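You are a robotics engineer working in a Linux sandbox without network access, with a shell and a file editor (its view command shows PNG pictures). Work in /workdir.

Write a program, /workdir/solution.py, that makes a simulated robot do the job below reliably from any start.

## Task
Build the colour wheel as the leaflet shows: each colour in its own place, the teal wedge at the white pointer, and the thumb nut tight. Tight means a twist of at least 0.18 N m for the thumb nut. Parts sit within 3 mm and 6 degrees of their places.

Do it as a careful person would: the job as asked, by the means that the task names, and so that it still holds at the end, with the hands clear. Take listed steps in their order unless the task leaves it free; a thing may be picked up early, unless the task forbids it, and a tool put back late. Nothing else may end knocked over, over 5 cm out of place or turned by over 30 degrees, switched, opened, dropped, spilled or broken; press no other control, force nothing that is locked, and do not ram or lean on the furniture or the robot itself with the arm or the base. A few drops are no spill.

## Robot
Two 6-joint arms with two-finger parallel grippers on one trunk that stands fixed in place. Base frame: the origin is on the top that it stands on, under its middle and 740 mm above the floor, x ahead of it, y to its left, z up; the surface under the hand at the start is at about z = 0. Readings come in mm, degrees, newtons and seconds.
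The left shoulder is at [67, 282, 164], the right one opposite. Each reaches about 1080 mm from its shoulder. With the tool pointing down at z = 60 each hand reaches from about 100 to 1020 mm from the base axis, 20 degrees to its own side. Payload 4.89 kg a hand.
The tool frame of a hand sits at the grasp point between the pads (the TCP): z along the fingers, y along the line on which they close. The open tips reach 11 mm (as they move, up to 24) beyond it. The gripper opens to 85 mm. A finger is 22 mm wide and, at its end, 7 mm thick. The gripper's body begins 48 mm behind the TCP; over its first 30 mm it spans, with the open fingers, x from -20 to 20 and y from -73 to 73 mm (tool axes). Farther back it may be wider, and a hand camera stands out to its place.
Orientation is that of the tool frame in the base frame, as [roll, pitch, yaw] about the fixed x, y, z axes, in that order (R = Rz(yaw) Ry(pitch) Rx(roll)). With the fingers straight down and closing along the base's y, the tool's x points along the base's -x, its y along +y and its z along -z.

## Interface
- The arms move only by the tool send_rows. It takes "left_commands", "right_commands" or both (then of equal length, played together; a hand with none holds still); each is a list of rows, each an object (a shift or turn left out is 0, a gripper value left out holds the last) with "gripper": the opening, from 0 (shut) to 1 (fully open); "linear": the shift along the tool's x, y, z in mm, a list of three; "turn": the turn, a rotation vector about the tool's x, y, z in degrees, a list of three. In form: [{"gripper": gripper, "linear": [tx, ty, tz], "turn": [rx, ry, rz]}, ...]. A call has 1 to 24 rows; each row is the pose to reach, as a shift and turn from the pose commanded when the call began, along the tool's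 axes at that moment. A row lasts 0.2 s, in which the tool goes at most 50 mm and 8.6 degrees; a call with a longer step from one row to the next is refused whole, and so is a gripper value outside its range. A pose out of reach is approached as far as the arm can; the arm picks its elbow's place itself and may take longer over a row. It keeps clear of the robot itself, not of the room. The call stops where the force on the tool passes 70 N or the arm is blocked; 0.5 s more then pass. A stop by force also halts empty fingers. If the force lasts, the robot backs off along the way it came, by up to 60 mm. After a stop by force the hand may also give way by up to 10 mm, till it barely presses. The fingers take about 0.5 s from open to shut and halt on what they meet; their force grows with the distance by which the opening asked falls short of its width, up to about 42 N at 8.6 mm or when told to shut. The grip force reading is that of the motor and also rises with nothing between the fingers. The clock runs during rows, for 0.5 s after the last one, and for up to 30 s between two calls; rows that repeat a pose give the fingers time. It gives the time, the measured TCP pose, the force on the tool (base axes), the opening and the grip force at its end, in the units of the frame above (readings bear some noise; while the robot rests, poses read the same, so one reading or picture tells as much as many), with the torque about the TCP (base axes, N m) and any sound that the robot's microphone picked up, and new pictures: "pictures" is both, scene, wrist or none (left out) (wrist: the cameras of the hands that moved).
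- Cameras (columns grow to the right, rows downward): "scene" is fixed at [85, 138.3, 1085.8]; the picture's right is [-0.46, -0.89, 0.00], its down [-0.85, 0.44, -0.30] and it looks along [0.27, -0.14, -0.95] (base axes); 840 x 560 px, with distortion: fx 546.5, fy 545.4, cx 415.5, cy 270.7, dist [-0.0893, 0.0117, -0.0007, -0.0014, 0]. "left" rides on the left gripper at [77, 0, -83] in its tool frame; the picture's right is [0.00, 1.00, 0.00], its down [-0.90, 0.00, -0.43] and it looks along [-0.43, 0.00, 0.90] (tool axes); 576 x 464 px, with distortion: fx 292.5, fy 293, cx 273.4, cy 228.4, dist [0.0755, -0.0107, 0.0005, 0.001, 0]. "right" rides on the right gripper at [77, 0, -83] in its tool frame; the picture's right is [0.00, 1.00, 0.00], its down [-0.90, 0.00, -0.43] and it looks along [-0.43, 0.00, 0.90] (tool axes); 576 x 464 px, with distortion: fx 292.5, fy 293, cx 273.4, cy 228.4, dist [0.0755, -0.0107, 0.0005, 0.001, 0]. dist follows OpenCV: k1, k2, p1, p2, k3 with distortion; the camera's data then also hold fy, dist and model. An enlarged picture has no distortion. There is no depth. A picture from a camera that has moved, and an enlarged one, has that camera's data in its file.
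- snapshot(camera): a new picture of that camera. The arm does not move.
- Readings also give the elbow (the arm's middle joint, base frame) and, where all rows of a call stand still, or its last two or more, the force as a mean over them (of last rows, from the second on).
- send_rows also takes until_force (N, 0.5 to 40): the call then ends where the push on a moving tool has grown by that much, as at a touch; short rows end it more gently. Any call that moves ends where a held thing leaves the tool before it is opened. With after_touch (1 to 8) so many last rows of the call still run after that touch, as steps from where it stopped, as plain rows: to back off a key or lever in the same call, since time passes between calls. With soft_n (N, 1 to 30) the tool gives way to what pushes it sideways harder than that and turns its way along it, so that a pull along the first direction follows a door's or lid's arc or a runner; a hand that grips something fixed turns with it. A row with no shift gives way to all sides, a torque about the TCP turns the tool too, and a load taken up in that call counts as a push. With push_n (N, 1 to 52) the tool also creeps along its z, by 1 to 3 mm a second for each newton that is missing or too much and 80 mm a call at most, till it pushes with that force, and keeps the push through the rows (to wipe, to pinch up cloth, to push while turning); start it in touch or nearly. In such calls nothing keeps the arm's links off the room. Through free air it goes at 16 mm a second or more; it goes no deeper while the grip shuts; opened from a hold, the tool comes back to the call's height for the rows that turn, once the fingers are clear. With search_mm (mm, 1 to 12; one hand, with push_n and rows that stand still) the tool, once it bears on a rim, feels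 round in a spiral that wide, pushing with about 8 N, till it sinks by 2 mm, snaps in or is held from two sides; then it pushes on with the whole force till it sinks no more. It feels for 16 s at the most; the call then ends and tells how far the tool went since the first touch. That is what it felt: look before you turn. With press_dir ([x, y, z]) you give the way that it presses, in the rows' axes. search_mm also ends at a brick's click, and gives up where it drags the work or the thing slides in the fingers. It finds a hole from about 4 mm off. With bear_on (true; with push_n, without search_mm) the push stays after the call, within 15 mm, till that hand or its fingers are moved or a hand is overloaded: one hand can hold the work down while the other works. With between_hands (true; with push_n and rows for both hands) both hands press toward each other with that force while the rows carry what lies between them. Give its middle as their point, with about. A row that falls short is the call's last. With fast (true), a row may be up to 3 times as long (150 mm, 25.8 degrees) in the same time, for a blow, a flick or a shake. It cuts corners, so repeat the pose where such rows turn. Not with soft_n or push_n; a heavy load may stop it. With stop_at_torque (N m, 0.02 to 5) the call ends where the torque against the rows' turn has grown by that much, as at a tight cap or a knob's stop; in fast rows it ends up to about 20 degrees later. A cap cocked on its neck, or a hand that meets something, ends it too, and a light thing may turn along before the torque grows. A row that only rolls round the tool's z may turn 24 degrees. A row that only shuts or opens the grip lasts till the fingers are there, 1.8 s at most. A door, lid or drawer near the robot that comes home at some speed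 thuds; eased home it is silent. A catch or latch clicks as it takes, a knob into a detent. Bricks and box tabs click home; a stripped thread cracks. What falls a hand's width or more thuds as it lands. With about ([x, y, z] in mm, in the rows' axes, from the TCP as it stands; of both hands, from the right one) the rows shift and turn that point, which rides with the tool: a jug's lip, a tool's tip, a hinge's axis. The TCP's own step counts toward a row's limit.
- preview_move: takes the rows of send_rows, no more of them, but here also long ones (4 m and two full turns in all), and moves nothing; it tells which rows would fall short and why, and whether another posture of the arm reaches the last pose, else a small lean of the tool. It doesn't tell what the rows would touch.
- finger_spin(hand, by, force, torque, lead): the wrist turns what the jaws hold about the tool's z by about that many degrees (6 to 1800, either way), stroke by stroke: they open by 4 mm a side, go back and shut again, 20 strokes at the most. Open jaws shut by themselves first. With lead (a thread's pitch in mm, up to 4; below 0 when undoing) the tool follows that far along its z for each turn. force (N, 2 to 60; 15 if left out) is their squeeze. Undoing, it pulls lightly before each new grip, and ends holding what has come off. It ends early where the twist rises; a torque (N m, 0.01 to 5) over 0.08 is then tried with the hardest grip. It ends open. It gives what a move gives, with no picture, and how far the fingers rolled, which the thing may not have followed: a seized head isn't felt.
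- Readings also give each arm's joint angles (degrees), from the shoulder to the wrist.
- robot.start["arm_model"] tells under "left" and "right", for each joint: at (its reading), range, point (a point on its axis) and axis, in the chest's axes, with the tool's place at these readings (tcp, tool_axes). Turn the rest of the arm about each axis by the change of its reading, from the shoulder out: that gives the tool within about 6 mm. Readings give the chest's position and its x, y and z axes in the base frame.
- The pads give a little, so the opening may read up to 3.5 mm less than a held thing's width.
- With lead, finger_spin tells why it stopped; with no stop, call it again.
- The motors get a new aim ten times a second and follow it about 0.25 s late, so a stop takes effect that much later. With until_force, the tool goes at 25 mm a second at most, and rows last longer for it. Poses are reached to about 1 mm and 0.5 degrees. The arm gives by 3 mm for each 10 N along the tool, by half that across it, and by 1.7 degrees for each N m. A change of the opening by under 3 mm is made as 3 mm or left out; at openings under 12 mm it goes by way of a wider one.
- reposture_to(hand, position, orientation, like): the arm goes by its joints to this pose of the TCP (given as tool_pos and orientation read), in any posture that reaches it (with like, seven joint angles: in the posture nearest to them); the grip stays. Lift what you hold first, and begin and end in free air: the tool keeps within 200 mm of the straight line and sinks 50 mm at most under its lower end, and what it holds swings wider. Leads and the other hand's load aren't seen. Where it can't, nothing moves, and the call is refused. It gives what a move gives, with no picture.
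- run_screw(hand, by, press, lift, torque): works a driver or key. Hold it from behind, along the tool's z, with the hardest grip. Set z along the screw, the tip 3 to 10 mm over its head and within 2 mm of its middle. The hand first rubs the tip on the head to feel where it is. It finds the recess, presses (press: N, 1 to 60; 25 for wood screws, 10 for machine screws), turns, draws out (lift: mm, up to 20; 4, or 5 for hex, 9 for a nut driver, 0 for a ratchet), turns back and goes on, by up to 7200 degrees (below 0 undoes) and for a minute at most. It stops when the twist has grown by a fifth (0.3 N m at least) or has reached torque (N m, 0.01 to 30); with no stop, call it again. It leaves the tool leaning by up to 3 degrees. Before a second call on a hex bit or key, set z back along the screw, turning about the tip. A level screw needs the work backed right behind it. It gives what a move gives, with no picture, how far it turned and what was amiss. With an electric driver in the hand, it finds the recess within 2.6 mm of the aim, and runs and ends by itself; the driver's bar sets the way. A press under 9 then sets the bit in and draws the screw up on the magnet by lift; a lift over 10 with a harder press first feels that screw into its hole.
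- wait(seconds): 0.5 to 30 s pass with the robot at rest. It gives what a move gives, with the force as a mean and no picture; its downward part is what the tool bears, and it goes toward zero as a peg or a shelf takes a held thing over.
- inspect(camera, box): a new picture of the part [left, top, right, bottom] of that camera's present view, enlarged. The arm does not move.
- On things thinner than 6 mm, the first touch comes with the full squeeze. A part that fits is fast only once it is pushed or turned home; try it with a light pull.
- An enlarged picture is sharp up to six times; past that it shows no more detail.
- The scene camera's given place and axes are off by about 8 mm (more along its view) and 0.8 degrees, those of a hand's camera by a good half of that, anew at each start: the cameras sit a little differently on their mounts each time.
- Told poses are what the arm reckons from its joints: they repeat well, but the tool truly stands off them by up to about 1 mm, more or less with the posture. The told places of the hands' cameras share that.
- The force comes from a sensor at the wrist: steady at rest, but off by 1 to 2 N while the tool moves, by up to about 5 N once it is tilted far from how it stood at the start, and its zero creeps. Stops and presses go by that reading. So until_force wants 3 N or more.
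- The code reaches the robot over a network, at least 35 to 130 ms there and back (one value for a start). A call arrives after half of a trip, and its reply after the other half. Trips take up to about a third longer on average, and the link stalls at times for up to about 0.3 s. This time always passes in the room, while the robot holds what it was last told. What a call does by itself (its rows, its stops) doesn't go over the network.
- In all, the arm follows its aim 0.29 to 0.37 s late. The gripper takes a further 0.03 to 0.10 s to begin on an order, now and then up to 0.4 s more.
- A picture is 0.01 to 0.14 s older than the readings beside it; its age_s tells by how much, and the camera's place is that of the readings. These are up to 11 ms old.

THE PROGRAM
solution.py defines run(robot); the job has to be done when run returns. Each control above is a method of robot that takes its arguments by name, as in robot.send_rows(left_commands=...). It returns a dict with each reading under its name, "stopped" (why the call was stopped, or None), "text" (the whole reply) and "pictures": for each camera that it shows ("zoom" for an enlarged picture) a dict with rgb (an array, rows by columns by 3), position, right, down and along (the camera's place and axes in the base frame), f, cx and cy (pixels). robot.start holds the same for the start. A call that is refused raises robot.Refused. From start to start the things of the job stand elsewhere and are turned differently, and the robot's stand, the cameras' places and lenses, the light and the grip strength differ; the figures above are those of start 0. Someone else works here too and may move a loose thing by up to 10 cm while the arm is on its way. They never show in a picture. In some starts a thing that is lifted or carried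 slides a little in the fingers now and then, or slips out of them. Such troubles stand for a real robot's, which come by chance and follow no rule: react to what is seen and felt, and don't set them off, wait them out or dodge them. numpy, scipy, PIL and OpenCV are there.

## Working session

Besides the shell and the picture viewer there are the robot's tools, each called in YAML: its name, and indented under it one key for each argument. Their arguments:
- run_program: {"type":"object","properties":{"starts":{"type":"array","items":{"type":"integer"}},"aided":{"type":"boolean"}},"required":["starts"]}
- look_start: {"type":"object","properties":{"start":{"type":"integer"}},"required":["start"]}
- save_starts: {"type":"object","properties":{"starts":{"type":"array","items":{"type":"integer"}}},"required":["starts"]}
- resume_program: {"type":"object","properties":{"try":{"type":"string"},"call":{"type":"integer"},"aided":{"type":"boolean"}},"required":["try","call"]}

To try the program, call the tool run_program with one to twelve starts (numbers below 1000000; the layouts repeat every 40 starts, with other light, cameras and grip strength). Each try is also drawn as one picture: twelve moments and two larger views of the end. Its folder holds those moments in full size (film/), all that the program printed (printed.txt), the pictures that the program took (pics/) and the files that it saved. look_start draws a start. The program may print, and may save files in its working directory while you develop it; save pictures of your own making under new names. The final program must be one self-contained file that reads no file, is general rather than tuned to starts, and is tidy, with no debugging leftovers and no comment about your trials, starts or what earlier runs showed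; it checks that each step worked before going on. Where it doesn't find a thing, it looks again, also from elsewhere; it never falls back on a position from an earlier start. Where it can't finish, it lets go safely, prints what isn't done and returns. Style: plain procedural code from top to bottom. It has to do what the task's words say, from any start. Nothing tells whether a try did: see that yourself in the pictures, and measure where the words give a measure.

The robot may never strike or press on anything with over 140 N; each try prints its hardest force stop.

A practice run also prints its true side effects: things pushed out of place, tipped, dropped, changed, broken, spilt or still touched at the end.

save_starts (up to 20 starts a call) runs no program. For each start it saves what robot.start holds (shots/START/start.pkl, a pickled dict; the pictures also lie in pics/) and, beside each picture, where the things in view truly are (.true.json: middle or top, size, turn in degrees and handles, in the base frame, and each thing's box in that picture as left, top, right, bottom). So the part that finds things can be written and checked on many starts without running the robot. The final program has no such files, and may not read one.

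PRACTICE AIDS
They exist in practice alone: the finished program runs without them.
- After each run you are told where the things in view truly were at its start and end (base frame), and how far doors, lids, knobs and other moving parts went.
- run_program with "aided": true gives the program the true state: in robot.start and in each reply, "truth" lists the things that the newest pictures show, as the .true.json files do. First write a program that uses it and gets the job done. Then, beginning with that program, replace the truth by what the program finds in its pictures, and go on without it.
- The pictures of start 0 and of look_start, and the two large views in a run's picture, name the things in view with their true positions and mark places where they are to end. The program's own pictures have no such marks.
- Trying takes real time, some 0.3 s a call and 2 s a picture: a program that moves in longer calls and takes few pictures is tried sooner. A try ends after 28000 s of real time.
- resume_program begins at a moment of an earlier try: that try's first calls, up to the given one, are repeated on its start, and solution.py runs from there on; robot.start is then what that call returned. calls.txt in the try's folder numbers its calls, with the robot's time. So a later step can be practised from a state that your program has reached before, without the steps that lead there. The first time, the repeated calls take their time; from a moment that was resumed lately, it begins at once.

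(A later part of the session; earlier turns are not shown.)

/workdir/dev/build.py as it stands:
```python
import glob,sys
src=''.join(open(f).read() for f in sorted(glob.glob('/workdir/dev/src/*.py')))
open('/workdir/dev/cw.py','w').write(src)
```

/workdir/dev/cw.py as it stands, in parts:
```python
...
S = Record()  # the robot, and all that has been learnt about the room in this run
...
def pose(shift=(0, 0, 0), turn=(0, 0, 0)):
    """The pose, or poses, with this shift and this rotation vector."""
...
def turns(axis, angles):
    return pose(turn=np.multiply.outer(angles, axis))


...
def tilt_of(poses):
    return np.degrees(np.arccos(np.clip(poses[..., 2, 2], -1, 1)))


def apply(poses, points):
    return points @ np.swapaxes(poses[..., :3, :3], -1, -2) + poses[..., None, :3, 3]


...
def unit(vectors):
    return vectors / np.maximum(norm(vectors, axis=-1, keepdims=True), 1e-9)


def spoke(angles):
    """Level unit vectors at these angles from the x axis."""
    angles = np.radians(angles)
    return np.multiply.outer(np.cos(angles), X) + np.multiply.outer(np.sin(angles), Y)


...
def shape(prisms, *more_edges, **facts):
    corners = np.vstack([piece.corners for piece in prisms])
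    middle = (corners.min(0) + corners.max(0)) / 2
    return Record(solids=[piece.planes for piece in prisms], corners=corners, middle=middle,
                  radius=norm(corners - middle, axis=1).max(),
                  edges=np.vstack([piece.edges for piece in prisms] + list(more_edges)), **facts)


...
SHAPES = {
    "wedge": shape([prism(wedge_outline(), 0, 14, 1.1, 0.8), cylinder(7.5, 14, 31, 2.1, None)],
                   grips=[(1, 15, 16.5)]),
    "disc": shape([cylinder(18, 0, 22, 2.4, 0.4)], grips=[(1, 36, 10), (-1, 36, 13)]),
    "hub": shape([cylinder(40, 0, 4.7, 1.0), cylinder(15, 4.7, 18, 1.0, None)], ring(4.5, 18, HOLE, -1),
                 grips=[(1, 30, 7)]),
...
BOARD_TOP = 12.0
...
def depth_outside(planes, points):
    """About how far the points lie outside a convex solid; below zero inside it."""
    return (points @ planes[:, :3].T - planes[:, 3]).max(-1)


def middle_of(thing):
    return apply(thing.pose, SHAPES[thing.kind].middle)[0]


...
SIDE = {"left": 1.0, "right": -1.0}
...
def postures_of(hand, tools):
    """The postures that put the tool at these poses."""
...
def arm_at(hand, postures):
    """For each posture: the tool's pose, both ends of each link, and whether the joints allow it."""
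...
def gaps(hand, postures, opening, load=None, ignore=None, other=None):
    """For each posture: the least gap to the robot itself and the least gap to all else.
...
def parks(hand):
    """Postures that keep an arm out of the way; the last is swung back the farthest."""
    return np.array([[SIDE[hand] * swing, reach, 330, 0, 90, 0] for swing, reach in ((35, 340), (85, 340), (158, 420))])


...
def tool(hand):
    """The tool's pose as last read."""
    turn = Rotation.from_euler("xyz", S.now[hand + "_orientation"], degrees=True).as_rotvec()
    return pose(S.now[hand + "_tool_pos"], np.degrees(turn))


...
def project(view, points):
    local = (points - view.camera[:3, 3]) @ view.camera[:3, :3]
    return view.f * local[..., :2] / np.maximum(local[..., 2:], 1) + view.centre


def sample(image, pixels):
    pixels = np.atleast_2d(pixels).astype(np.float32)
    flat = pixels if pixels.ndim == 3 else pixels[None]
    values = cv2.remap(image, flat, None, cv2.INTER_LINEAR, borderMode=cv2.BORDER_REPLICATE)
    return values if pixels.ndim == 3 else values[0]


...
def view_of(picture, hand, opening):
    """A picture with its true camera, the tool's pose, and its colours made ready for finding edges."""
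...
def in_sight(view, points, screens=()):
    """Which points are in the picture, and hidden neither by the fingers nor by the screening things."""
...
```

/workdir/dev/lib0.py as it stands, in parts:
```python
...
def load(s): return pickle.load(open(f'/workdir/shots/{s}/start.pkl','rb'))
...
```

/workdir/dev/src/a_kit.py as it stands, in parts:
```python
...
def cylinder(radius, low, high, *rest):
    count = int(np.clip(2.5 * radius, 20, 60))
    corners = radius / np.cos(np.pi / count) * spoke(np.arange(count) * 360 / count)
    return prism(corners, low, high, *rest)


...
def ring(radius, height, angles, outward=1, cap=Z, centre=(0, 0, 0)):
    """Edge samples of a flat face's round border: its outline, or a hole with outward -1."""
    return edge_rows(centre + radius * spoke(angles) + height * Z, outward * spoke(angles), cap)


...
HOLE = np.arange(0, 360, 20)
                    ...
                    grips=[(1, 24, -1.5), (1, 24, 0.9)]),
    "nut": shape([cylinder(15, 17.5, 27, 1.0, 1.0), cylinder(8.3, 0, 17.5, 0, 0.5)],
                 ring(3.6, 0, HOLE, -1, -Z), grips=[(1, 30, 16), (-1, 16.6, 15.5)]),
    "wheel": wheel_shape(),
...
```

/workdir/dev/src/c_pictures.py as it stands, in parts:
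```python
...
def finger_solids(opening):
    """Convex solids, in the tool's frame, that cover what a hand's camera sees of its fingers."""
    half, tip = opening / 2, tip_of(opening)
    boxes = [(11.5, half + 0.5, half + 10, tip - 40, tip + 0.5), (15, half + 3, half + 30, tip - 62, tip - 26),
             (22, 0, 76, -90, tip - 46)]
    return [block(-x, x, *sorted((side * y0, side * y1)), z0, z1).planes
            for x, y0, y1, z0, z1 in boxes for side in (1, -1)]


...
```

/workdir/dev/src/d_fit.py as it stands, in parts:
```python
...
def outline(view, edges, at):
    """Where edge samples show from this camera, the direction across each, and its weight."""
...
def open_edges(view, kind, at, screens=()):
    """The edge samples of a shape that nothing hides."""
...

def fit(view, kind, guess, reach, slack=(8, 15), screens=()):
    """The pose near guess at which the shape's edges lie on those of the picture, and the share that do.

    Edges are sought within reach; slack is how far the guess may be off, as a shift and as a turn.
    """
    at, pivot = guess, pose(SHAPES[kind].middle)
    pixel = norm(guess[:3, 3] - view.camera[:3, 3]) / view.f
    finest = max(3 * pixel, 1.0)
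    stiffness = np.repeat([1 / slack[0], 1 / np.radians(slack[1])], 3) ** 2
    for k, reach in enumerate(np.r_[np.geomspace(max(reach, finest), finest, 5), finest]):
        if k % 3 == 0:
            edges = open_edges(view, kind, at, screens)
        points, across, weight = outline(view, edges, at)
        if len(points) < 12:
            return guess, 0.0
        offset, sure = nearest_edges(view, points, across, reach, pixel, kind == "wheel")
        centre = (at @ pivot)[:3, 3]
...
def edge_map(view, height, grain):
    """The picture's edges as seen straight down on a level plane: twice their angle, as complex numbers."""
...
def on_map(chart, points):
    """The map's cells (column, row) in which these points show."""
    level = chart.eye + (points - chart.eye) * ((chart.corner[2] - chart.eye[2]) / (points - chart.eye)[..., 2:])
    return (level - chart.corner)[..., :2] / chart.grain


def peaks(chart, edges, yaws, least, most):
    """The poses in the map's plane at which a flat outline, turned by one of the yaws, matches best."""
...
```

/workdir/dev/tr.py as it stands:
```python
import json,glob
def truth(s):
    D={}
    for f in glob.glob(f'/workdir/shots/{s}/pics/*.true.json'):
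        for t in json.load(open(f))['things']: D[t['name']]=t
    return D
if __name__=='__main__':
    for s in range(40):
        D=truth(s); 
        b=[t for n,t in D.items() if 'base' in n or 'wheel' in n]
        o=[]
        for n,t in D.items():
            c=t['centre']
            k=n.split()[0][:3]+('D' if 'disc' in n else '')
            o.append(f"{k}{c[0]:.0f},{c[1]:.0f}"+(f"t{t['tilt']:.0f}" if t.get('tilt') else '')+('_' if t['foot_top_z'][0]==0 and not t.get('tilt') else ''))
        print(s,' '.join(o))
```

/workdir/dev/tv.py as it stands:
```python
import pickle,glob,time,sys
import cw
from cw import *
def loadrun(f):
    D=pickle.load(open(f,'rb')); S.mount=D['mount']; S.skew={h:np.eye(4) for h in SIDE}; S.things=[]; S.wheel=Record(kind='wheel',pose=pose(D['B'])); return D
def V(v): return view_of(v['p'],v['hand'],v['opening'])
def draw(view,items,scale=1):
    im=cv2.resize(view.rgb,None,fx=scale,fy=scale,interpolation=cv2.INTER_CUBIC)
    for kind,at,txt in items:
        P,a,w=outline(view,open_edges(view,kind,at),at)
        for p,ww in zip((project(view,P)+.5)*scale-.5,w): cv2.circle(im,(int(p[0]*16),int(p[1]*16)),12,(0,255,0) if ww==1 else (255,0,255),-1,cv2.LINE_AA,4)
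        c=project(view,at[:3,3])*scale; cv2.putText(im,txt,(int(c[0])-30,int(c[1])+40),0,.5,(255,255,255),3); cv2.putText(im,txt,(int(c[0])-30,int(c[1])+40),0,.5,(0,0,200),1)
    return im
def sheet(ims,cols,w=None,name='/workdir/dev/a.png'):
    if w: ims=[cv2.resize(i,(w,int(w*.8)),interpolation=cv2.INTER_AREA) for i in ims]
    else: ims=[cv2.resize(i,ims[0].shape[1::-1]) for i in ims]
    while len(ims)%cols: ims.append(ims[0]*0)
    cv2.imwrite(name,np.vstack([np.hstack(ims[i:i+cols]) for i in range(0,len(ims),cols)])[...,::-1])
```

```bash
cd /workdir/dev/src && cat >> d_fit.py <<'E'


def find_wheel(view, yaws):
    """The wheel's pose in a picture, with x toward its white pointer; None if it does not show."""
    for flat, _ in peaks(edge_map(view, 43.5, 1.5), SHAPES["wheel"].edges, yaws, 0.15, 2):
        at, score = fit(view, "wheel", flat @ pose(-43.5 * Z), 6)
        if score > 0.7:
            marks = np.array([[x, y, 37] for x in (114, 116, 118) for y in (-4, -2, 0, 2, 4)])
            ways = [at, at @ turns(Z, 180)]
            light = [np.percentile(sample(view.tones[0], project(view, apply(way, marks)))[:, 0], 20) for way in ways]
            return ways[np.argmax(light)]
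    return None


def best_fit(view, chart, kind, guess):
    """Fits a part that may lean any way, and be some mm off, from the guess."""
    middle = pose(SHAPES[kind].middle)
    centre = (guess @ middle)[:3, 3]
    shifts = np.array([(x, y) for x in range(-5, 6) for y in range(-5, 6)])
    trials = []
    for lean in [0 * Z, *(18 * spoke(np.arange(0, 360, 45)))]:
        at = pose(centre, lean) @ pose(-centre) @ guess
        points, across, weight = outline(view, SHAPES[kind].edges, at)
        cells = on_map(chart, points)
        normal = unit(on_map(chart, points + np.cross(across, unit(points - chart.eye))) - cells) @ (1j, -1)
        cells = np.clip(np.rint(cells + shifts[:, None]).astype(int), 0, np.array(chart.field.shape[::-1]) - 1)
        match = (chart.field[cells[..., 1], cells[..., 0]] * normal.conj() ** 2).real @ weight / weight.sum()
        trials.append((match.max() + 0.03 * (norm(lean) == 0), pose((*chart.grain * shifts[match.argmax()], 0)) @ at))
    trials.sort(key=lambda trial: -trial[0])
    return max((fit(view, kind, at, 4) for _, at in trials[:2]), key=lambda result: result[1])


# How parts are sought: kind, tilt, the yaws to try, and how many to expect at most.
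SEARCHES = [("wedge", 0, np.arange(0, 360, 9), 8), ("hub", 0, [0], 1), ("washer", 0, [0], 3),
            ("disc", 0, [0], 6), ("disc", 35, np.arange(0, 360, 30), 4), ("disc", 90, np.arange(0, 180, 15), 3),
            ("nut", 0, [0], 4), ("nut", 180, [0], 4), ("nut", 75, np.arange(0, 360, 20), 3)]


def detect(view, kinds, ground):
    """The parts of these kinds that lie at about this height in a picture, the surest first."""
    chart, found = edge_map(view, ground + 17, 1.3), []
    overhead = Record(camera=pose(1e4 * Z))
    for kind, tilt, yaws, most in SEARCHES:
        if kind not in kinds:
            continue
        lying = turns(Y, tilt) @ pose(-SHAPES[kind].middle)
        points, across, _ = outline(overhead, SHAPES[kind].edges, lying)
        height = ground - apply(lying, SHAPES[kind].corners)[:, 2].min()
        for flat, match in peaks(chart, np.c_[points, across], np.array(yaws), 0.12, most):
            ray = flat[:3, 3] - chart.eye
            flat[:3, 3] = chart.eye + ray * (height - chart.eye[2]) / ray[2]
            at, score = best_fit(view, chart, kind, flat @ lying)
            found.append(Record(kind=kind, pose=at, score=score, match=match))
    return sorted(found, key=lambda thing: -thing.score)
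E
cd /workdir; python3 dev/build.py; cd dev; cat > t1.py <<'E'
from tv import *
np.set_printoptions(precision=2,suppress=True,linewidth=170)
def calib(D):
  for h in SIDE:
    views=[V(u) for u in D['views'] if u['tag']=='cal' and u['hand']==h]
    if not views: continue
    M=[inv(v.camera)@find_wheel(v,np.array([-1.,0,1])) for v in views]; marks=100*spoke([0,90,180,270])+44*Z
    def res(x):
        E,W=pose(x[:3],x[3:6]),pose(x[6:9],x[9:])
        return np.r_[np.ravel([apply(v.told@E@m,marks)-apply(W,marks) for v,m in zip(views,M)]),x[:3]/8,x[3:6]/1,x[8]/.3,x[9:11]/.05]
    r=least_squares(res,np.r_[np.zeros(6),D['B'],0,0,0]); S.skew[h]=pose(r.x[:3],r.x[3:6]); yield h,r.x[:6],r.x[6:]-np.r_[D['B'],0,0,0],np.abs(r.fun[:-9]).max()
if __name__=='__main__':
  out={}
  for f in sorted(glob.glob('../runs/010*/shots.pkl')):
    D=loadrun(f)
    for c in calib(D): print(f[8:19],*c)
    t=time.time(); out[f]=(dict(S.skew),[detect(V(u),SHAPES,6) if u['tag'][:3] in('sur','clo') else [] for u in D['views']]); print(time.time()-t)
  pickle.dump(out,open('det.pkl','wb'))
E
python3 t1.py
```

```text
010_start40 left [ 2.67 -0.32 -1.22 -0.19  0.05  0.14] [ 1.52  0.03  0.01 -0.   -0.01 -0.09] 0.5210242756177763
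010_start40 right [-2.39  2.11  2.84 -0.04  0.08  0.12] [ 0.49  0.72  0.03  0.   -0.01  0.13] 0.40301623066453374
19.664766788482666
010_start42 left [-1.18  2.24 -6.5  -0.18 -0.02 -0.32] [-0.45 -0.33 -0.04  0.    0.01 -0.45] 0.7541537965354976
010_start42 right [-3.16 -4.17 10.56  0.09 -0.39 -0.35] [ 0.05  0.01  0.02  0.    0.   -0.24] 0.3244410685223329
15.834423542022705
010_start47 left [ -0.13  -3.74 -14.55   0.21   0.29   0.24] [-0.39 -0.62 -0.03  0.   -0.    0.11] 0.2726275500536701
010_start47 right [ 3.5  -0.26  8.12 -0.18  0.01 -0.27] [ 0.3  -0.81  0.02 -0.   -0.   -0.36] 0.26030758024704426
21.089409351348877
010_start49 left [ 3.68 -3.73 -1.91  0.19  0.08 -0.02] [-0.02 -0.32  0.    0.01 -0.   -0.08] 0.3287140446333847
010_start49 right [ 1.75 -2.26  2.81 -0.23  0.15  0.29] [ 0.02 -0.23 -0.    0.01 -0.    0.01] 0.3485058493223434
18.298961400985718
010_start50 left [-0.53 -0.    8.02  0.26  0.15  0.42] [-0.45 -0.93  0.01  0.    0.    0.37] 0.4795572789223854
010_start50 right [-2.56 -0.93  3.47 -0.09 -0.02  0.02] [ 0.21 -0.6   0.02 -0.   -0.    0.02] 200.14319759530287
19.38136887550354
010_start53 left [-2.66  2.07  0.07 -0.26 -0.04  0.04] [ 0.3  -0.3  -0.01 -0.    0.    0.24] 0.33730198081839546
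20.3590829372406
010_start57 left [ 2.78 -2.15  3.21 -0.21 -0.24 -0.13] [ 0.93 -0.88  0.    0.   -0.01 -0.12] 0.3100267387056945
010_start57 right [  4.84  -0.08 -10.73  -0.02   0.14  -0.06] [ 1.37 -0.73  0.   -0.   -0.01 -0.13] 0.3104825155964477
24.147664785385132
010_start60 left [ 0.19 -0.98 -0.51  0.34 -0.31 -0.1 ] [ 0.62  0.21  0.02  0.01 -0.01 -0.25] 0.4321875084030111
010_start60 right [-0.98  0.11  1.17  0.1  -0.02  0.25] [ 0.77  0.8   0.02  0.01 -0.01  0.02] 0.6011504564569634
22.45386791229248
010_start74 left [7.92 4.4  5.88 0.3  0.2  0.04] [-0.54 -0.12 -0.03  0.   -0.01  0.02] 0.3373035361740264
010_start74 right [ 1.11  0.99  8.47 -0.16 -0.47 -0.07] [ 0.5  -0.37  0.03  0.01 -0.01  0.05] 0.5243233222088861
19.42175793647766
010_start78 left [-1.99  2.44  3.65 -0.06 -0.24  0.04] [ 0.48 -0.53  0.01  0.    0.    0.  ] 0.37427999362295594
010_start78 right [-0.92 -1.87  4.23  0.16  0.05  0.17] [0.25 0.04 0.02 0.   0.   0.02] 0.2552960714711432
20.813903093338013
```

```bash
cd /workdir/dev; cat > t2.py <<'E'
from tv import *
import tr
np.set_printoptions(precision=1,suppress=True,linewidth=170)
out=pickle.load(open('det.pkl','rb'))
NUT={0:(248,-368,26),2:(148,-342,14),7:(180,-396,14),9:(282,-419,26),10:(246,-217,14),20:(227,-440,14),34:(234,-478,14)}
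K=lambda n:[k for k in('wedge','disc','hub','washer','nut') if k in n][0]
good={k:[] for k in SHAPES}; false=[]; wrong=[]; miss=[]
for f,(skew,dets) in out.items():
    D=loadrun(f); S.skew=skew; T={n:t for n,t in D['truth'].items() if any(k in n for k in('wedge','disc','hub','washer','nut'))}
    s=int(f.split('start')[1].split('/')[0])%40
    if s in NUT: T['nut']=dict(centre=NUT[s],tilt=180*(s==2))
    if s==2: T['grey disc']=dict(centre=(268,479,19),tilt=35)
    seen={}
    for i,(u,L) in enumerate(zip(D['views'],dets)):
        keep=[]
        for t in L:
            if all(norm((middle_of(t)-middle_of(k))[:2])>20 for k in keep): keep.append(t)
        for t in keep:
            c=middle_of(t); n=min(T,key=lambda n:norm((c-T[n]['centre'])[:2])); e=c-T[n]['centre']
            if norm(e[:2])<9 and K(n)==t.kind: good[t.kind].append((t.score,t.match,norm(e[:2]),abs(e[2]),abs(tilt_of(t.pose)-T[n]['tilt']),s,i,n)); seen[n]=max(seen.get(n,0),t.score)
            elif t.score>.42: false.append((round(t.score,2),t.kind,s,i,n if norm(e[:2])<40 else '',(c-D['B']).round().tolist(),round(float(tilt_of(t.pose)))))
    miss+=[(s,n,round(seen.get(n,0),2)) for n in T if seen.get(n,0)<.65]
for k,g in good.items():
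    if g: a=np.array([x[:5] for x in g]); print(k,len(g),'score',np.percentile(a[:,0],[0,10,50])*100,'match',np.percentile(a[:,1],[0,10,50])*100,'xy z tilt',[np.percentile(a[:,j],[50,90,100]) for j in(2,3,4)])
print('bad tilt',[(x[5:],round(x[0],2),round(x[4])) for g in good.values() for x in g if x[4]>10 and x[0]>.55])
print('miss',miss); print(len(false)); [print(x) for x in sorted(false)[::-1][:28]]
E
python3 t2.py
```

```text
wedge 257 score [39.4 67.  77.8] match [22.1 34.3 45.9] xy z tilt [array([1.5, 3.2, 8.2]), array([ 3.2,  7.6, 17.9]), array([ 1.7,  4. , 22.8])]
disc 123 score [57.7 78.9 88.7] match [17.8 30.4 47.6] xy z tilt [array([1.6, 4.8, 6.6]), array([ 2. ,  6.8, 14.6]), array([ 2.7, 11.5, 31.5])]
hub 11 score [68.  70.8 75. ] match [24.2 38.4 39. ] xy z tilt [array([3.4, 5.4, 5.9]), array([4.7, 5.6, 6.4]), array([0.6, 0.8, 3.5])]
washer 32 score [76.5 83.7 89.5] match [33.1 43.3 46.6] xy z tilt [array([2.8, 5.4, 8.3]), array([ 8. , 11.6, 14. ]), array([12.2, 21.2, 22.1])]
nut 16 score [41.8 44.7 63.5] match [21.9 24.4 29.7] xy z tilt [array([2.1, 4.9, 8.7]), array([ 4.1, 10.3, 11.9]), array([  3.4,  90.1, 159.2])]
bad tilt [((2, 5, 'navy wedge'), 0.57, 14), ((2, 6, 'pink wedge'), 0.7, 10), ((7, 10, 'cream wedge'), 0.6, 11), ((13, 6, 'sage wedge'), 0.68, 18), ((34, 5, 'navy wedge'), 0.57, 12), ((0, 6, 'black sample disc'), 0.86, 11), ((0, 6, 'grey sample disc'), 0.71, 26), ((2, 6, 'black sample disc'), 0.9, 12), ((7, 6, 'black sample disc'), 0.89, 11), ((9, 6, 'gold sample disc'), 0.82, 16), ((9, 6, 'white sample disc'), 0.58, 31), ((9, 10, 'white sample disc'), 0.71, 17), ((10, 6, 'black sample disc'), 0.88, 11), ((10, 6, 'gold sample disc'), 0.86, 15), ((13, 6, 'grey sample disc'), 0.7, 19), ((13, 7, 'grey sample disc'), 0.78, 18), ((20, 6, 'black sample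 disc'), 0.91, 12), ((34, 7, 'gold sample disc'), 0.89, 16), ((34, 7, 'grey sample disc'), 0.88, 17), ((34, 9, 'gold sample disc'), 0.82, 16), ((34, 10, 'gold sample disc'), 0.89, 11), ((38, 6, 'black sample disc'), 0.91, 11), ((38, 7, 'gold sample disc'), 0.89, 21), ((0, 16, 'steel washer'), 0.89, 21), ((0, 17, 'steel washer'), 0.93, 16), ((2, 15, 'steel washer'), 0.83, 12), ((2, 16, 'steel washer'), 0.89, 13), ((7, 19, 'steel washer'), 0.92, 13), ((9, 17, 'steel washer'), 0.78, 14), ((9, 18, 'steel washer'), 0.88, 15), ((10, 16, 'steel washer'), 0.91, 12), ((10, 17, 'steel washer'), 0.88, 20), ((13, 12, 'steel washer'), 0.88, 20), ((13, 13, 'steel washer'), 0.91, 12), ((13, 14, 'steel washer'), 0.85, 13), ((17, 17, 'steel washer'), 0.85, 21), ((17, 18, 'steel washer'), 0.9, 14), ((20, 17, 'steel washer'), 0.85, 21), ((20, 18, 'steel washer'), 0.92, 16), ((34, 16, 'steel washer'), 0.84, 14), ((38, 17, 'steel washer'), 0.85, 22), ((38, 18, 'steel washer'), 0.91, 12), ((0, 16, 'thumb nut'), 0.6, 12), ((2, 17, 'nut'), 0.65, 156), ((20, 18, 'thumb nut'), 0.7, 24), ((34, 16, 'nut'), 0.64, 14)]
miss [(0, 'thumb nut', 0.6), (0, 'nut', 0), (2, 'grey disc', 0), (9, 'nut', 0.63), (10, 'nut', 0.63), (20, 'nut', 0)]
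516
(0.97, 'wedge', 0, 19, 'teal wedge', [-178.0, -284.0, 21.0], 4)
(0.96, 'nut', 20, 17, 'hub plate', [111.0, -303.0, 16.0], 18)
(0.96, 'nut', 17, 17, 'hub plate', [111.0, -305.0, 15.0], 18)
(0.96, 'nut', 9, 17, 'hub plate', [110.0, -300.0, 19.0], 1)
(0.96, 'nut', 7, 18, 'hub plate', [111.0, -301.0, 15.0], 2)
(0.96, 'nut', 0, 16, 'hub plate', [111.0, -299.0, 15.0], 3)
(0.95, 'nut', 38, 17, 'hub plate', [110.0, -300.0, 14.0], 1)
(0.95, 'nut', 34, 16, 'hub plate', [111.0, -301.0, 14.0], 1)
(0.94, 'nut', 2, 15, 'hub plate', [110.0, -300.0, 15.0], 2)
(0.93, 'disc', 7, 17, '', [97.0, -97.0, 36.0], 6)
(0.93, 'disc', 0, 5, '', [100.0, 95.0, 31.0], 13)
(0.92, 'nut', 10, 15, 'hub plate', [110.0, -300.0, 17.0], 1)
(0.92, 'disc', 9, 5, '', [97.0, 94.0, 32.0], 9)
(0.92, 'disc', 7, 5, '', [98.0, 93.0, 29.0], 12)
(0.92, 'disc', 0, 15, '', [98.0, -95.0, 36.0], 7)
(0.91, 'disc', 38, 5, '', [97.0, 93.0, 32.0], 15)
(0.91, 'disc', 34, 15, '', [98.0, -96.0, 33.0], 9)
(0.91, 'disc', 17, 5, '', [98.0, 92.0, 27.0], 14)
(0.91, 'disc', 13, 5, '', [98.0, 92.0, 26.0], 16)
(0.91, 'disc', 9, 16, '', [98.0, -96.0, 29.0], 8)
(0.91, 'disc', 2, 5, '', [96.0, 94.0, 31.0], 5)
(0.9, 'nut', 13, 12, 'hub plate', [111.0, -300.0, 17.0], 2)
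(0.9, 'disc', 38, 16, '', [97.0, -96.0, 35.0], 10)
(0.9, 'disc', 34, 5, '', [97.0, 93.0, 31.0], 14)
(0.9, 'disc', 20, 5, '', [97.0, 94.0, 30.0], 14)
(0.9, 'disc', 17, 16, '', [99.0, -97.0, 35.0], 8)
(0.9, 'disc', 13, 8, '', [-94.0, 89.0, 23.0], 23)
(0.9, 'disc', 2, 14, '', [98.0, -96.0, 33.0], 10)
```

```bash
cd /workdir/dev; python3 - <<'E'
from tv import *
np.set_printoptions(precision=1,suppress=True,linewidth=170)
D=loadrun('../runs/010_start40/shots.pkl'); S.skew={h:np.eye(4) for h in SIDE}; ims=[]
for s,tag,at in ((0,'nut',pose((248,-368,12))),(2,'nutup',pose((148,-342,27),180*X))):
  for p in pickle.load(open(f'../runs/008_start{s}/shots.pkl','rb')):
    if p['tag']!=tag: continue
    v=view_of(p,p['hand'],85); ch=edge_map(v,middle_of(Record(kind='nut',pose=at))[2],1.3)
    a,sc=best_fit(v,ch,'nut',at); a,sc=fit(v,'nut',pose(a[:3,3]-at[:3,3])@at,4,(8,1)); print(a[:3,3],tilt_of(a).round(),round(sc,2))
    c=project(v,middle_of(Record(kind='nut',pose=a))).astype(int); im=draw(v,[('nut',a,'')],1.6); c=np.clip((c*1.6).astype(int),200,530); ims.append(im[c[1]-200:c[1]+200,c[0]-200:c[0]+200])
sheet(ims,3)
E
```

```text
[ 252.  -364.8   16.6] 0.0 0.5
[ 253.4 -364.1   18.3] 0.0 0.46
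[ 255.2 -363.4   19.8] 0.0 0.55
[ 151.6 -339.    25.8] 180.0 0.51
[ 150.  -339.4   24.6] 180.0 0.56
[ 148.1 -339.3   23.7] 179.0 0.44
```

View /workdir/dev/a.png

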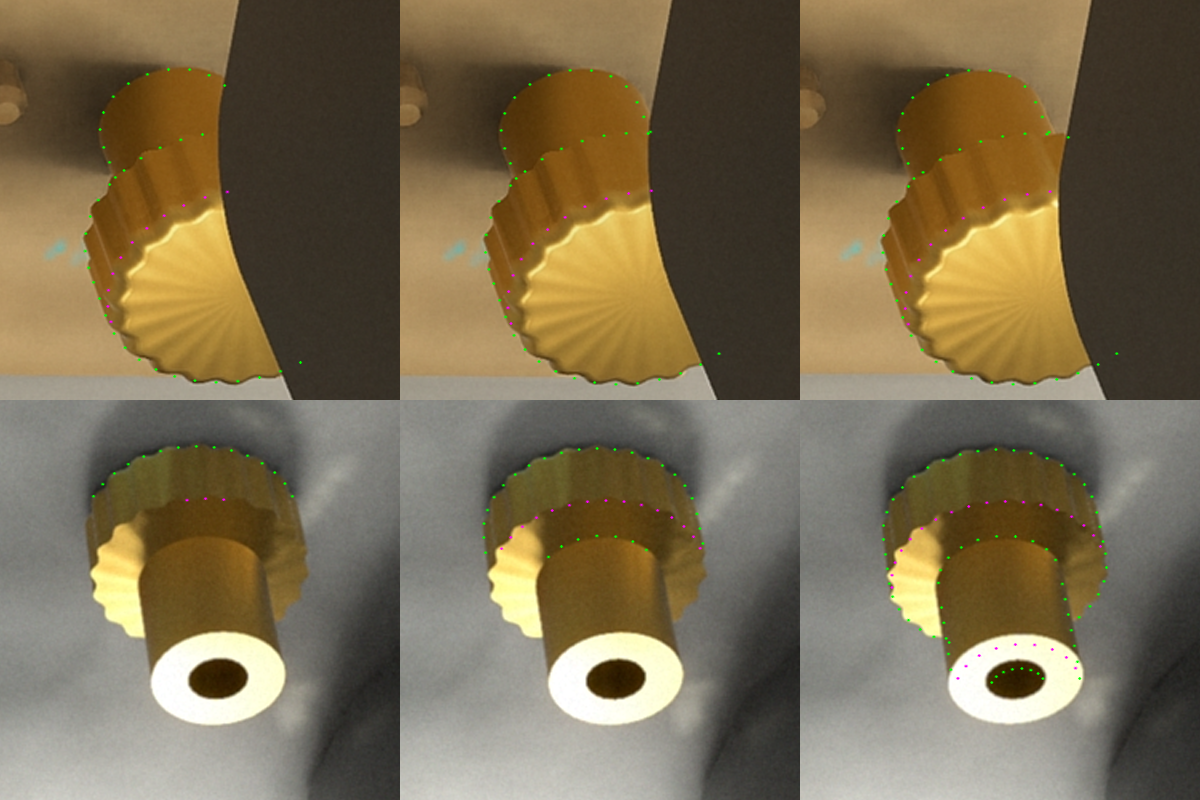

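```bash
cd /workdir/dev; python3 - <<'E'
f='src/a_kit.py'; s=open(f).read()
s=s.replace("""cylinder(15, 17.5, 27, 1.0, 1.0), cylinder(8.3, 0, 17.5, 0, 0.5)],
                 ring(3.6, 0, HOLE, -1, -Z), grips=[(1, 30, 16), (-1, 16.6, 15.5)]),""","""cylinder(14.5, 18, 27, 1.0, 0.3), cylinder(8, 0, 18, 0, 0)],
                 ring(3.5, 0, HOLE, -1, -Z), grips=[(1, 30, 16), (-1, 16, 16)]),""")
open(f,'w').write(s)
E
python3 build.py; python3 - <<'E'
from tv import *
np.set_printoptions(precision=1,suppress=True,linewidth=170)
D=loadrun('../runs/010_start40/shots.pkl'); S.skew={'left':pose((4.27,-.66,0),(-.11,.11,.43)),'right':pose((3.67,-1.16,4.9),(-.11,-.17,.35))}; ims=[]
for p in pickle.load(open(f'../runs/006_start0/shots.pkl','rb')):
    if p['tag']!='fingers': continue
    h=p['hand']; w=p['r'][h+'_grip_width']; v=view_of(p,h,w); u,vv=np.meshgrid(np.arange(576),np.arange(461))
    P=apply(v.camera,np.c_[(u.ravel()-v.centre[0])/v.f,(vv.ravel()-v.centre[1])/v.f,np.ones(u.size)]*300)
    m=in_sight(v,P).reshape(u.shape).astype('u1'); im=v.rgb.copy(); im[cv2.morphologyEx(m,cv2.MORPH_GRADIENT,np.ones((2,2)))>0]=(0,255,0); ims.append(im[180:]); print(w)
sheet([ims[0],ims[2],ims[3],ims[4]],2)
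E
```

```text
85.1
51.2
25.2
8.4
0.0
```

View /workdir/dev/a.png

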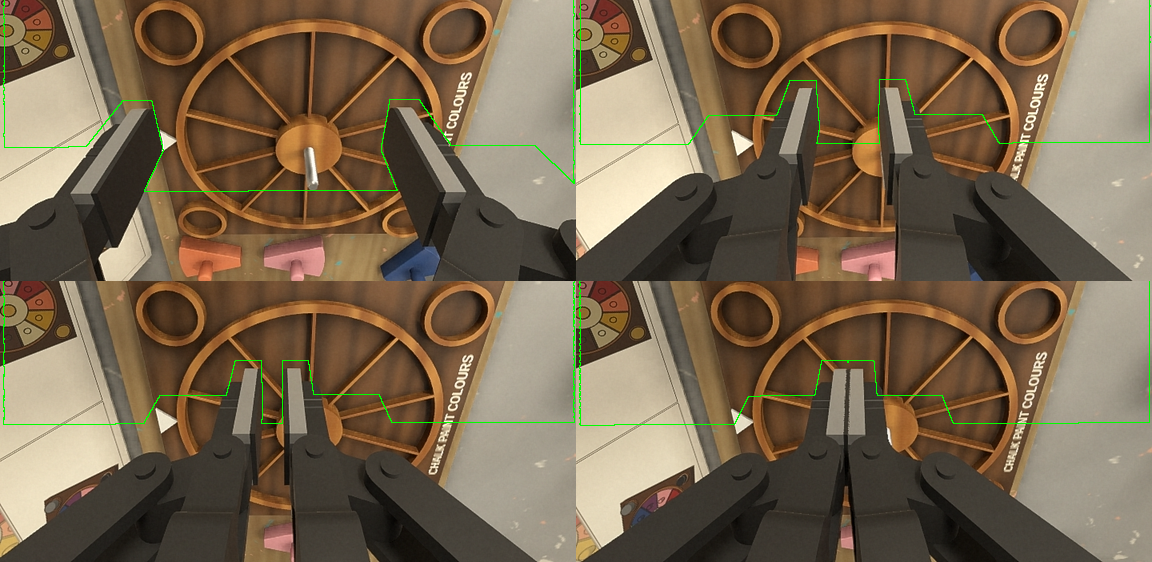

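```bash
cd /workdir/dev; python3 - <<'E'
f='src/c_pictures.py'; s=open(f).read()
s=s.replace("""    boxes = [(11.5, half + 0.5, half + 10, tip - 40, tip + 0.5), (15, half + 3, half + 30, tip - 62, tip - 26),
             (22, 0, 76, -90, tip - 46)]""","""    boxes = [(11, half + 0.5, half + 9, tip - 40, tip), (11, half + 3, half + 17, tip - 62, tip - 20),
             (18, half, 76, -90, tip - 52)]""")
open(f,'w').write(s)
f='src/d_fit.py'; s=open(f).read()
s=s.replace("def fit(view, kind, guess, reach, slack=(8, 15), screens=()):","def fit(view, kind, guess, reach, slack=(8, 15, 15), screens=()):")
s=s.replace("slack is how far the guess may be off, as a shift and as a turn.","slack is how far the guess may be off in place, in tilt and in yaw.")
s=s.replace("stiffness = np.repeat([1 / slack[0], 1 / np.radians(slack[1])], 3) ** 2","stiffness = np.repeat([slack[0], *np.radians(slack[1:])], (3, 2, 1)) ** -2")
i=s.index('def best_fit'); s=s[:i]+'''def best_fit(view, chart, kind, guess):
    """Fits a part that may be some mm off the guess; it leans otherwise only if that fits clearly better."""
    centre = apply(guess, SHAPES[kind].middle)[0]
    shifts = np.array([(x, y) for x in range(-5, 6) for y in range(-5, 6)])
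    trials = []
    for lean in [0 * Z, *(18 * spoke(np.arange(0, 360, 45)))]:
        at = pose(centre, lean) @ pose(-centre) @ guess
        points, across, weight = outline(view, SHAPES[kind].edges, at)
        cells = on_map(chart, points)
        normal = unit(on_map(chart, points + np.cross(across, unit(points - chart.eye))) - cells) @ (1j, -1)
        cells = np.clip(np.rint(cells + shifts[:, None]).astype(int), 0, np.array(chart.field.shape[::-1]) - 1)
        match = (chart.field[cells[..., 1], cells[..., 0]] * normal.conj() ** 2).real @ weight / weight.sum()
        trials.append((match.max(), pose((*chart.grain * shifts[match.argmax()], 0)) @ at))
    level, score = fit(view, kind, trials[0][1], 4, (8, 0.2, 15))
    leaning = [fit(view, kind, at, 4) for _, at in sorted(trials, key=lambda trial: -trial[0])[:2]]
    return max([(level, score + 0.04), *leaning], key=lambda result: result[1])


def colour_of(view, thing):
    """A part's tones (lightness, red against green, green against blue) less those of the board beside it."""
    points, across, weight = outline(view, open_edges(view, thing.kind, thing.pose), thing.pose)
    inside = (points - np.multiply.outer((2.5, 4), across))[:, weight == 1].reshape(-1, 3)
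    tones = sample(view.tones[0], project(view, inside))
    board = np.array([(x, y, BOARD_TOP) for x in range(-140, 151, 14) for y in range(-415, 416, 14) if abs(y) > 145])
    board = apply(S.wheel.pose, board)
    board = board[in_sight(view, board)]
    if len(board) > 20:
        nearest = board[np.argsort(norm(board - middle_of(thing), axis=1))[:160]]
        S.board_tones[view.hand] = np.median(sample(view.tones[0], project(view, nearest)), axis=0)
    return np.median(tones[tones[:, 0] >= np.median(tones[:, 0])], axis=0) - S.board_tones[view.hand]


def evidence(thing):
    return (thing.score - 0.35) * thing.shown * SHAPES[thing.kind].radius


def distinct(found):
    """Of the finds that overlap, those with the most evidence."""
    kept = []
    for thing in sorted(found, key=evidence, reverse=True):
        local = [(other, apply(inv(other.pose), middle_of(thing))[0]) for other in kept]
        if all(depth_outside(SHAPES[other.kind].solids[0], point * (1, 1, 0) + SHAPES[other.kind].middle * Z) > 8
               or abs(point[2]) > 45 for other, point in local):
            kept.append(thing)
    return kept


# How parts are sought: kind, tilt, the yaws to try, and how many to expect at most.
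SEARCHES = [("wedge", 0, np.arange(0, 360, 9), 8), ("hub", 0, [0], 1), ("washer", 0, [0], 3),
            ("disc", 0, [0], 7), ("disc", 32, np.arange(0, 360, 30), 5), ("disc", 90, np.arange(0, 180, 15), 3),
            ("nut", 0, [0], 4), ("nut", 180, [0], 4), ("nut", 75, np.arange(0, 360, 20), 3)]


def may_lie_at(view, point, on_wheel):
    """Whether a point in a picture is on the work surface, on or off the wheel, and not on the robot."""
    x, y, _ = apply(inv(S.wheel.pose), point)[0]
    if not (-400 < x < 175 and abs(y) < 555) or (max(abs(x), abs(y)) < 124) != on_wheel:
        return False
    sight = apply(inv(view.tool), np.linspace(view.camera[:3, 3], point, 12)[3:])
    return gaps(view.hand, postures_of(view.hand, view.tool[None]), 85, sight)[0][0] > 6


def detect(view, kinds, on_wheel=False):
    """The loose parts of these kinds in a picture, either on the wheel or off it."""
    ground = 44 if on_wheel else 8
    chart, found = edge_map(view, ground + 15, 1.3), []
    for kind, tilt, yaws, most in SEARCHES:
        if kind not in kinds:
            continue
        lying = turns(Y, tilt) @ pose(-SHAPES[kind].middle)
        points, across, _ = outline(Record(camera=pose(1e4 * Z)), SHAPES[kind].edges, lying)
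        height = ground - apply(lying, SHAPES[kind].corners)[:, 2].min()
        for flat, _ in peaks(chart, np.c_[points, across], np.array(yaws), 0.14, most):
            ray = flat[:3, 3] - chart.eye
            flat[:3, 3] = chart.eye + ray * (height - chart.eye[2]) / ray[2]
            if not may_lie_at(view, flat[:3, 3], on_wheel):
                continue
            at, score = best_fit(view, chart, kind, flat @ lying)
            corners = apply(at, SHAPES[kind].corners)
            thing = Record(kind=kind, pose=at, score=score, shown=in_sight(view, corners).mean())
            if score > 0.45 and thing.shown > 0.7 and abs(corners[:, 2].min() - ground) < 22:
                thing.colour = colour_of(view, thing)
                found.append(thing)
    return distinct(found)
'''
open(f,'w').write(s)
f='tv.py'; s=open(f).read()
s=s.replace("S.things=[];","S.things=[]; S.board_tones={h:np.zeros(3) for h in SIDE}; S.aim={h:arm_at(h,parks(h)[1:2])[0][0] for h in SIDE};")
open(f,'w').write(s)
f='t1.py'; s=open(f).read()
s=s.replace("find_wheel(v,np.array([-1.,0,1])) for","(lambda w:w if w[0,0]>0 else w@turns(Z,180))(find_wheel(v,np.array([-1.,0,1]))) for").replace("for c in calib(D): print(f[8:19],*c)","list(calib(D))").replace("SHAPES,6)","SHAPES)").replace("print(time.time()-t)","print(round(time.time()-t),end=' ')")
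open(f,'w').write(s)
f='t2.py'; s=open(f).read()
s=s.replace("t.score,t.match,","t.score,t.shown,").replace("seen[n]=max(","cols.setdefault(n.replace('thumb ',''),[]).append(t.colour); seen[n]=max(").replace("good={","cols={}; good={").replace("if s in NUT: T['nut']","T.pop('thumb nut',0)\n    if s in NUT: T['nut']").replace("T['grey disc']","T['grey sample disc']").replace("[:28]","[:20]").replace("round(float(tilt_of(t.pose)))))","round(float(tilt_of(t.pose))),(t.colour*100).round().tolist()))")
s+='''
for n,c in cols.items(): c=np.array(c)*100; print(n,len(c),np.median(c,0).round(),c.std(0),c.min(0).round(),c.max(0).round())
'''
open(f,'w').write(s)
E
python3 build.py; python3 t1.py; python3 t2.py
```

```text
23 20 24 24 22 24 29 26 26 27 wedge 242 score [47.8 71.2 80.3] match [ 70.3 100.  100. ] xy z tilt [array([1.3, 2.8, 6.6]), array([ 2.7,  5.9, 12.8]), array([ 0. ,  2.5, 25. ])]
disc 103 score [74.2 80.  90.1] match [ 76.7 100.  100. ] xy z tilt [array([1.2, 2.6, 8.1]), array([ 1.9,  4.9, 14.7]), array([ 0. ,  4.9, 20.8])]
hub 20 score [74.3 76.6 90.9] match [ 89.7  94.5 100. ] xy z tilt [array([1.2, 3.5, 4.5]), array([1.3, 4.1, 5.1]), array([0., 0., 0.])]
washer 36 score [71.7 77.6 89.8] match [100. 100. 100.] xy z tilt [array([2.9, 5.6, 8.1]), array([ 7.4, 10. , 11.9]), array([ 0. , 19.9, 21.3])]
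nut 11 score [57.7 64.5 67. ] match [100. 100. 100.] xy z tilt [array([3.2, 6.7, 7.2]), array([ 5.9,  7.6, 11.1]), array([ 0. ,  0.1, 13.2])]
bad tilt [((7, 10, 'cream wedge'), 0.56, 14), ((10, 9, 'cream wedge'), 0.68, 11), ((20, 11, 'cream wedge'), 0.59, 17), ((2, 6, 'black sample disc'), 0.92, 14), ((10, 6, 'black sample disc'), 0.91, 10), ((13, 6, 'grey sample disc'), 0.76, 20), ((13, 7, 'grey sample disc'), 0.81, 12), ((20, 6, 'black sample disc'), 0.92, 11), ((34, 7, 'gold sample disc'), 0.89, 16), ((34, 7, 'grey sample disc'), 0.88, 21), ((38, 6, 'black sample disc'), 0.92, 14), ((0, 16, 'steel washer'), 0.89, 11), ((0, 17, 'steel washer'), 0.93, 15), ((2, 15, 'steel washer'), 0.84, 21), ((2, 16, 'steel washer'), 0.9, 17), ((7, 18, 'steel washer'), 0.86, 21), ((7, 19, 'steel washer'), 0.92, 12), ((10, 16, 'steel washer'), 0.92, 18), ((10, 17, 'steel washer'), 0.88, 19), ((13, 14, 'steel washer'), 0.83, 13), ((17, 18, 'steel washer'), 0.9, 11), ((20, 17, 'steel washer'), 0.85, 21), ((20, 18, 'steel washer'), 0.92, 16), ((34, 16, 'steel washer'), 0.85, 21), ((38, 18, 'steel washer'), 0.91, 14), ((34, 17, 'nut'), 0.65, 13)]
miss [(2, 'nut', 0.65), (9, 'nut', 0)]
186
(0.75, 'washer', 17, 16, 'steel washer', [-27.0, -395.0, 10.0], 6, [28.0, -14.0, -17.0])
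(0.74, 'nut', 13, 14, '', [-214.0, -436.0, 13.0], 18, [29.0, -15.0, -9.0])
(0.74, 'disc', 0, 15, '', [149.0, -81.0, 25.0], 72, [-12.0, 1.0, 0.0])
(0.71, 'nut', 17, 18, '', [-145.0, -448.0, 23.0], 0, [19.0, -8.0, 15.0])
(0.69, 'washer', 34, 15, 'steel washer', [-27.0, -394.0, 11.0], 8, [35.0, -16.0, -21.0])
(0.68, 'nut', 17, 17, '', [-142.0, -448.0, 20.0], 0, [-1.0, 4.0, 27.0])
(0.68, 'disc', 34, 15, '', [149.0, -87.0, 24.0], 73, [-7.0, 1.0, 1.0])
(0.68, 'disc', 9, 8, '', [-137.0, 26.0, 37.0], 90, [7.0, -1.0, -3.0])
(0.67, 'disc', 38, 8, '', [-136.0, 93.0, 41.0], 90, [7.0, -1.0, -1.0])
(0.66, 'nut', 38, 17, '', [-89.0, -455.0, 23.0], 0, [16.0, -5.0, 17.0])
(0.66, 'disc', 7, 8, '', [-137.0, 80.0, 38.0], 90, [9.0, -1.0, -2.0])
(0.64, 'nut', 2, 17, 'nut', [-205.0, -370.0, 18.0], 10, [-73.0, 4.0, 16.0])
(0.64, 'disc', 38, 16, '', [140.0, -78.0, 33.0], 79, [-4.0, 0.0, 2.0])
(0.64, 'disc', 34, 8, '', [-136.0, 87.0, 33.0], 90, [5.0, -1.0, -2.0])
(0.64, 'disc', 13, 12, '', [145.0, -101.0, 32.0], 77, [-13.0, -0.0, 0.0])
(0.63, 'disc', 7, 17, '', [146.0, -99.0, 33.0], 77, [-11.0, 0.0, 1.0])
(0.63, 'disc', 2, 5, '', [145.0, 105.0, 30.0], 76, [3.0, -1.0, -0.0])
(0.63, 'disc', 0, 8, '', [-135.0, 93.0, 39.0], 90, [11.0, -1.0, -1.0])
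(0.62, 'nut', 38, 18, '', [-93.0, -456.0, 20.0], 0, [20.0, -11.0, 13.0])
(0.62, 'nut', 17, 8, 'navy wedge', [-164.0, 159.0, 20.0], 76, [-8.0, -14.0, -19.0])
sage wedge 40 [ -1. -36.  11.] [1.9 1.  0.6] [ -7. -39.   9.] [  2. -35.  12.]
coral wedge 12 [17. 28.  0.] [4.1 3.3 1.1] [ 5. 19. -1.] [20. 31.  2.]
pink wedge 20 [ 32.  12. -23.] [3.  4.  0.4] [ 25.  -0. -24.] [ 36.  17. -22.]
navy wedge 19 [-24. -32. -43.] [4.5 1.  1.1] [-37. -35. -45.] [-15. -31. -41.]
cream wedge 34 [34. -9. -8.] [11.2  2.9  2.1] [ -2. -19. -15.] [45. -6. -5.]
black sample disc 23 [-63. -13. -19.] [5.1 0.4 0.8] [-70. -14. -20.] [-52. -12. -18.]
gold sample disc 23 [ 0.  4. 31.] [10.3  1.3  1.1] [-10.  -1.  28.] [28.  6. 34.]
white sample disc 28 [ 40. -13. -17.] [6.5 2.  1.6] [ 24. -20. -22.] [ 52. -13. -15.]
grey sample disc 29 [ -0. -17. -20.] [11.   0.5  0.9] [-37. -18. -22.] [ 16. -15. -18.]
hub plate 20 [ 31. -13. -10.] [4.2 2.  2.2] [ 25. -17. -16.] [43. -9. -7.]
plum wedge 34 [-26.  24. -41.] [2.7 1.9 2.5] [-31.  20. -45.] [-20.  27. -37.]
brown wedge 10 [-32.   9.  -8.] [3.2 0.9 0.5] [-40.   8.  -9.] [-30.  10.  -7.]
mustard wedge 22 [12.  0. 39.] [3.1 3.  4.5] [ 8. -5. 31.] [20.  6. 51.]
steel washer 36 [  6. -13. -17.] [24.1  2.3  2. ] [-26. -17. -23.] [ 56.  -7. -13.]
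nut 11 [12.  5. 25.] [25.7  4.8  4.6] [-52. -10.  13.] [29.  6. 29.]
teal wedge 31 [ -1. -69. -21.] [7.4 3.4 1. ] [-19. -73. -23.] [ 12. -56. -19.]
red wedge 20 [-28.  63. -15.] [5.5 3.9 0.7] [-48.  56. -16.] [-22.  73. -13.]
```

```bash
cd /workdir/dev; cat > t3.py <<'E'
from tv import *
def show(cases,cols=4,size=300):
  out=pickle.load(open('det.pkl','rb')); ims=[]
  for s,i,P in cases:
    f=f'../runs/010_start{s+40}/shots.pkl'; D=loadrun(f); S.skew,dets=out[f]; v=V(D['views'][i])
    if isinstance(P,str): P=[t['centre'] for n,t in D['truth'].items() if P in n][0]
    P=np.array(P,float); k=size/(110*v.f/norm(P-v.camera[:3,3])); im=draw(v,[(t.kind,t.pose,f'{t.kind} {t.score:.2f} {tilt_of(t.pose):.0f}') for t in dets[i]],k)
    ims.append(cv2.getRectSubPix(im,(size,size),tuple(map(float,project(v,P)*k))))
  sheet(ims,cols)
if __name__=='__main__': show(eval(sys.argv[1]))
E
python3 t3.py "[(7,10,'cream'),(10,9,'cream'),(20,11,'cream'),(13,6,'grey'),(0,16,'washer'),(2,15,'washer'),(7,19,'washer'),(34,7,'gold'),(2,17,(148,-342,14)),(2,16,(148,-342,14)),(9,17,(282,-419,26)),(9,18,(282,-419,26))]"
```

```text
(no output)
```

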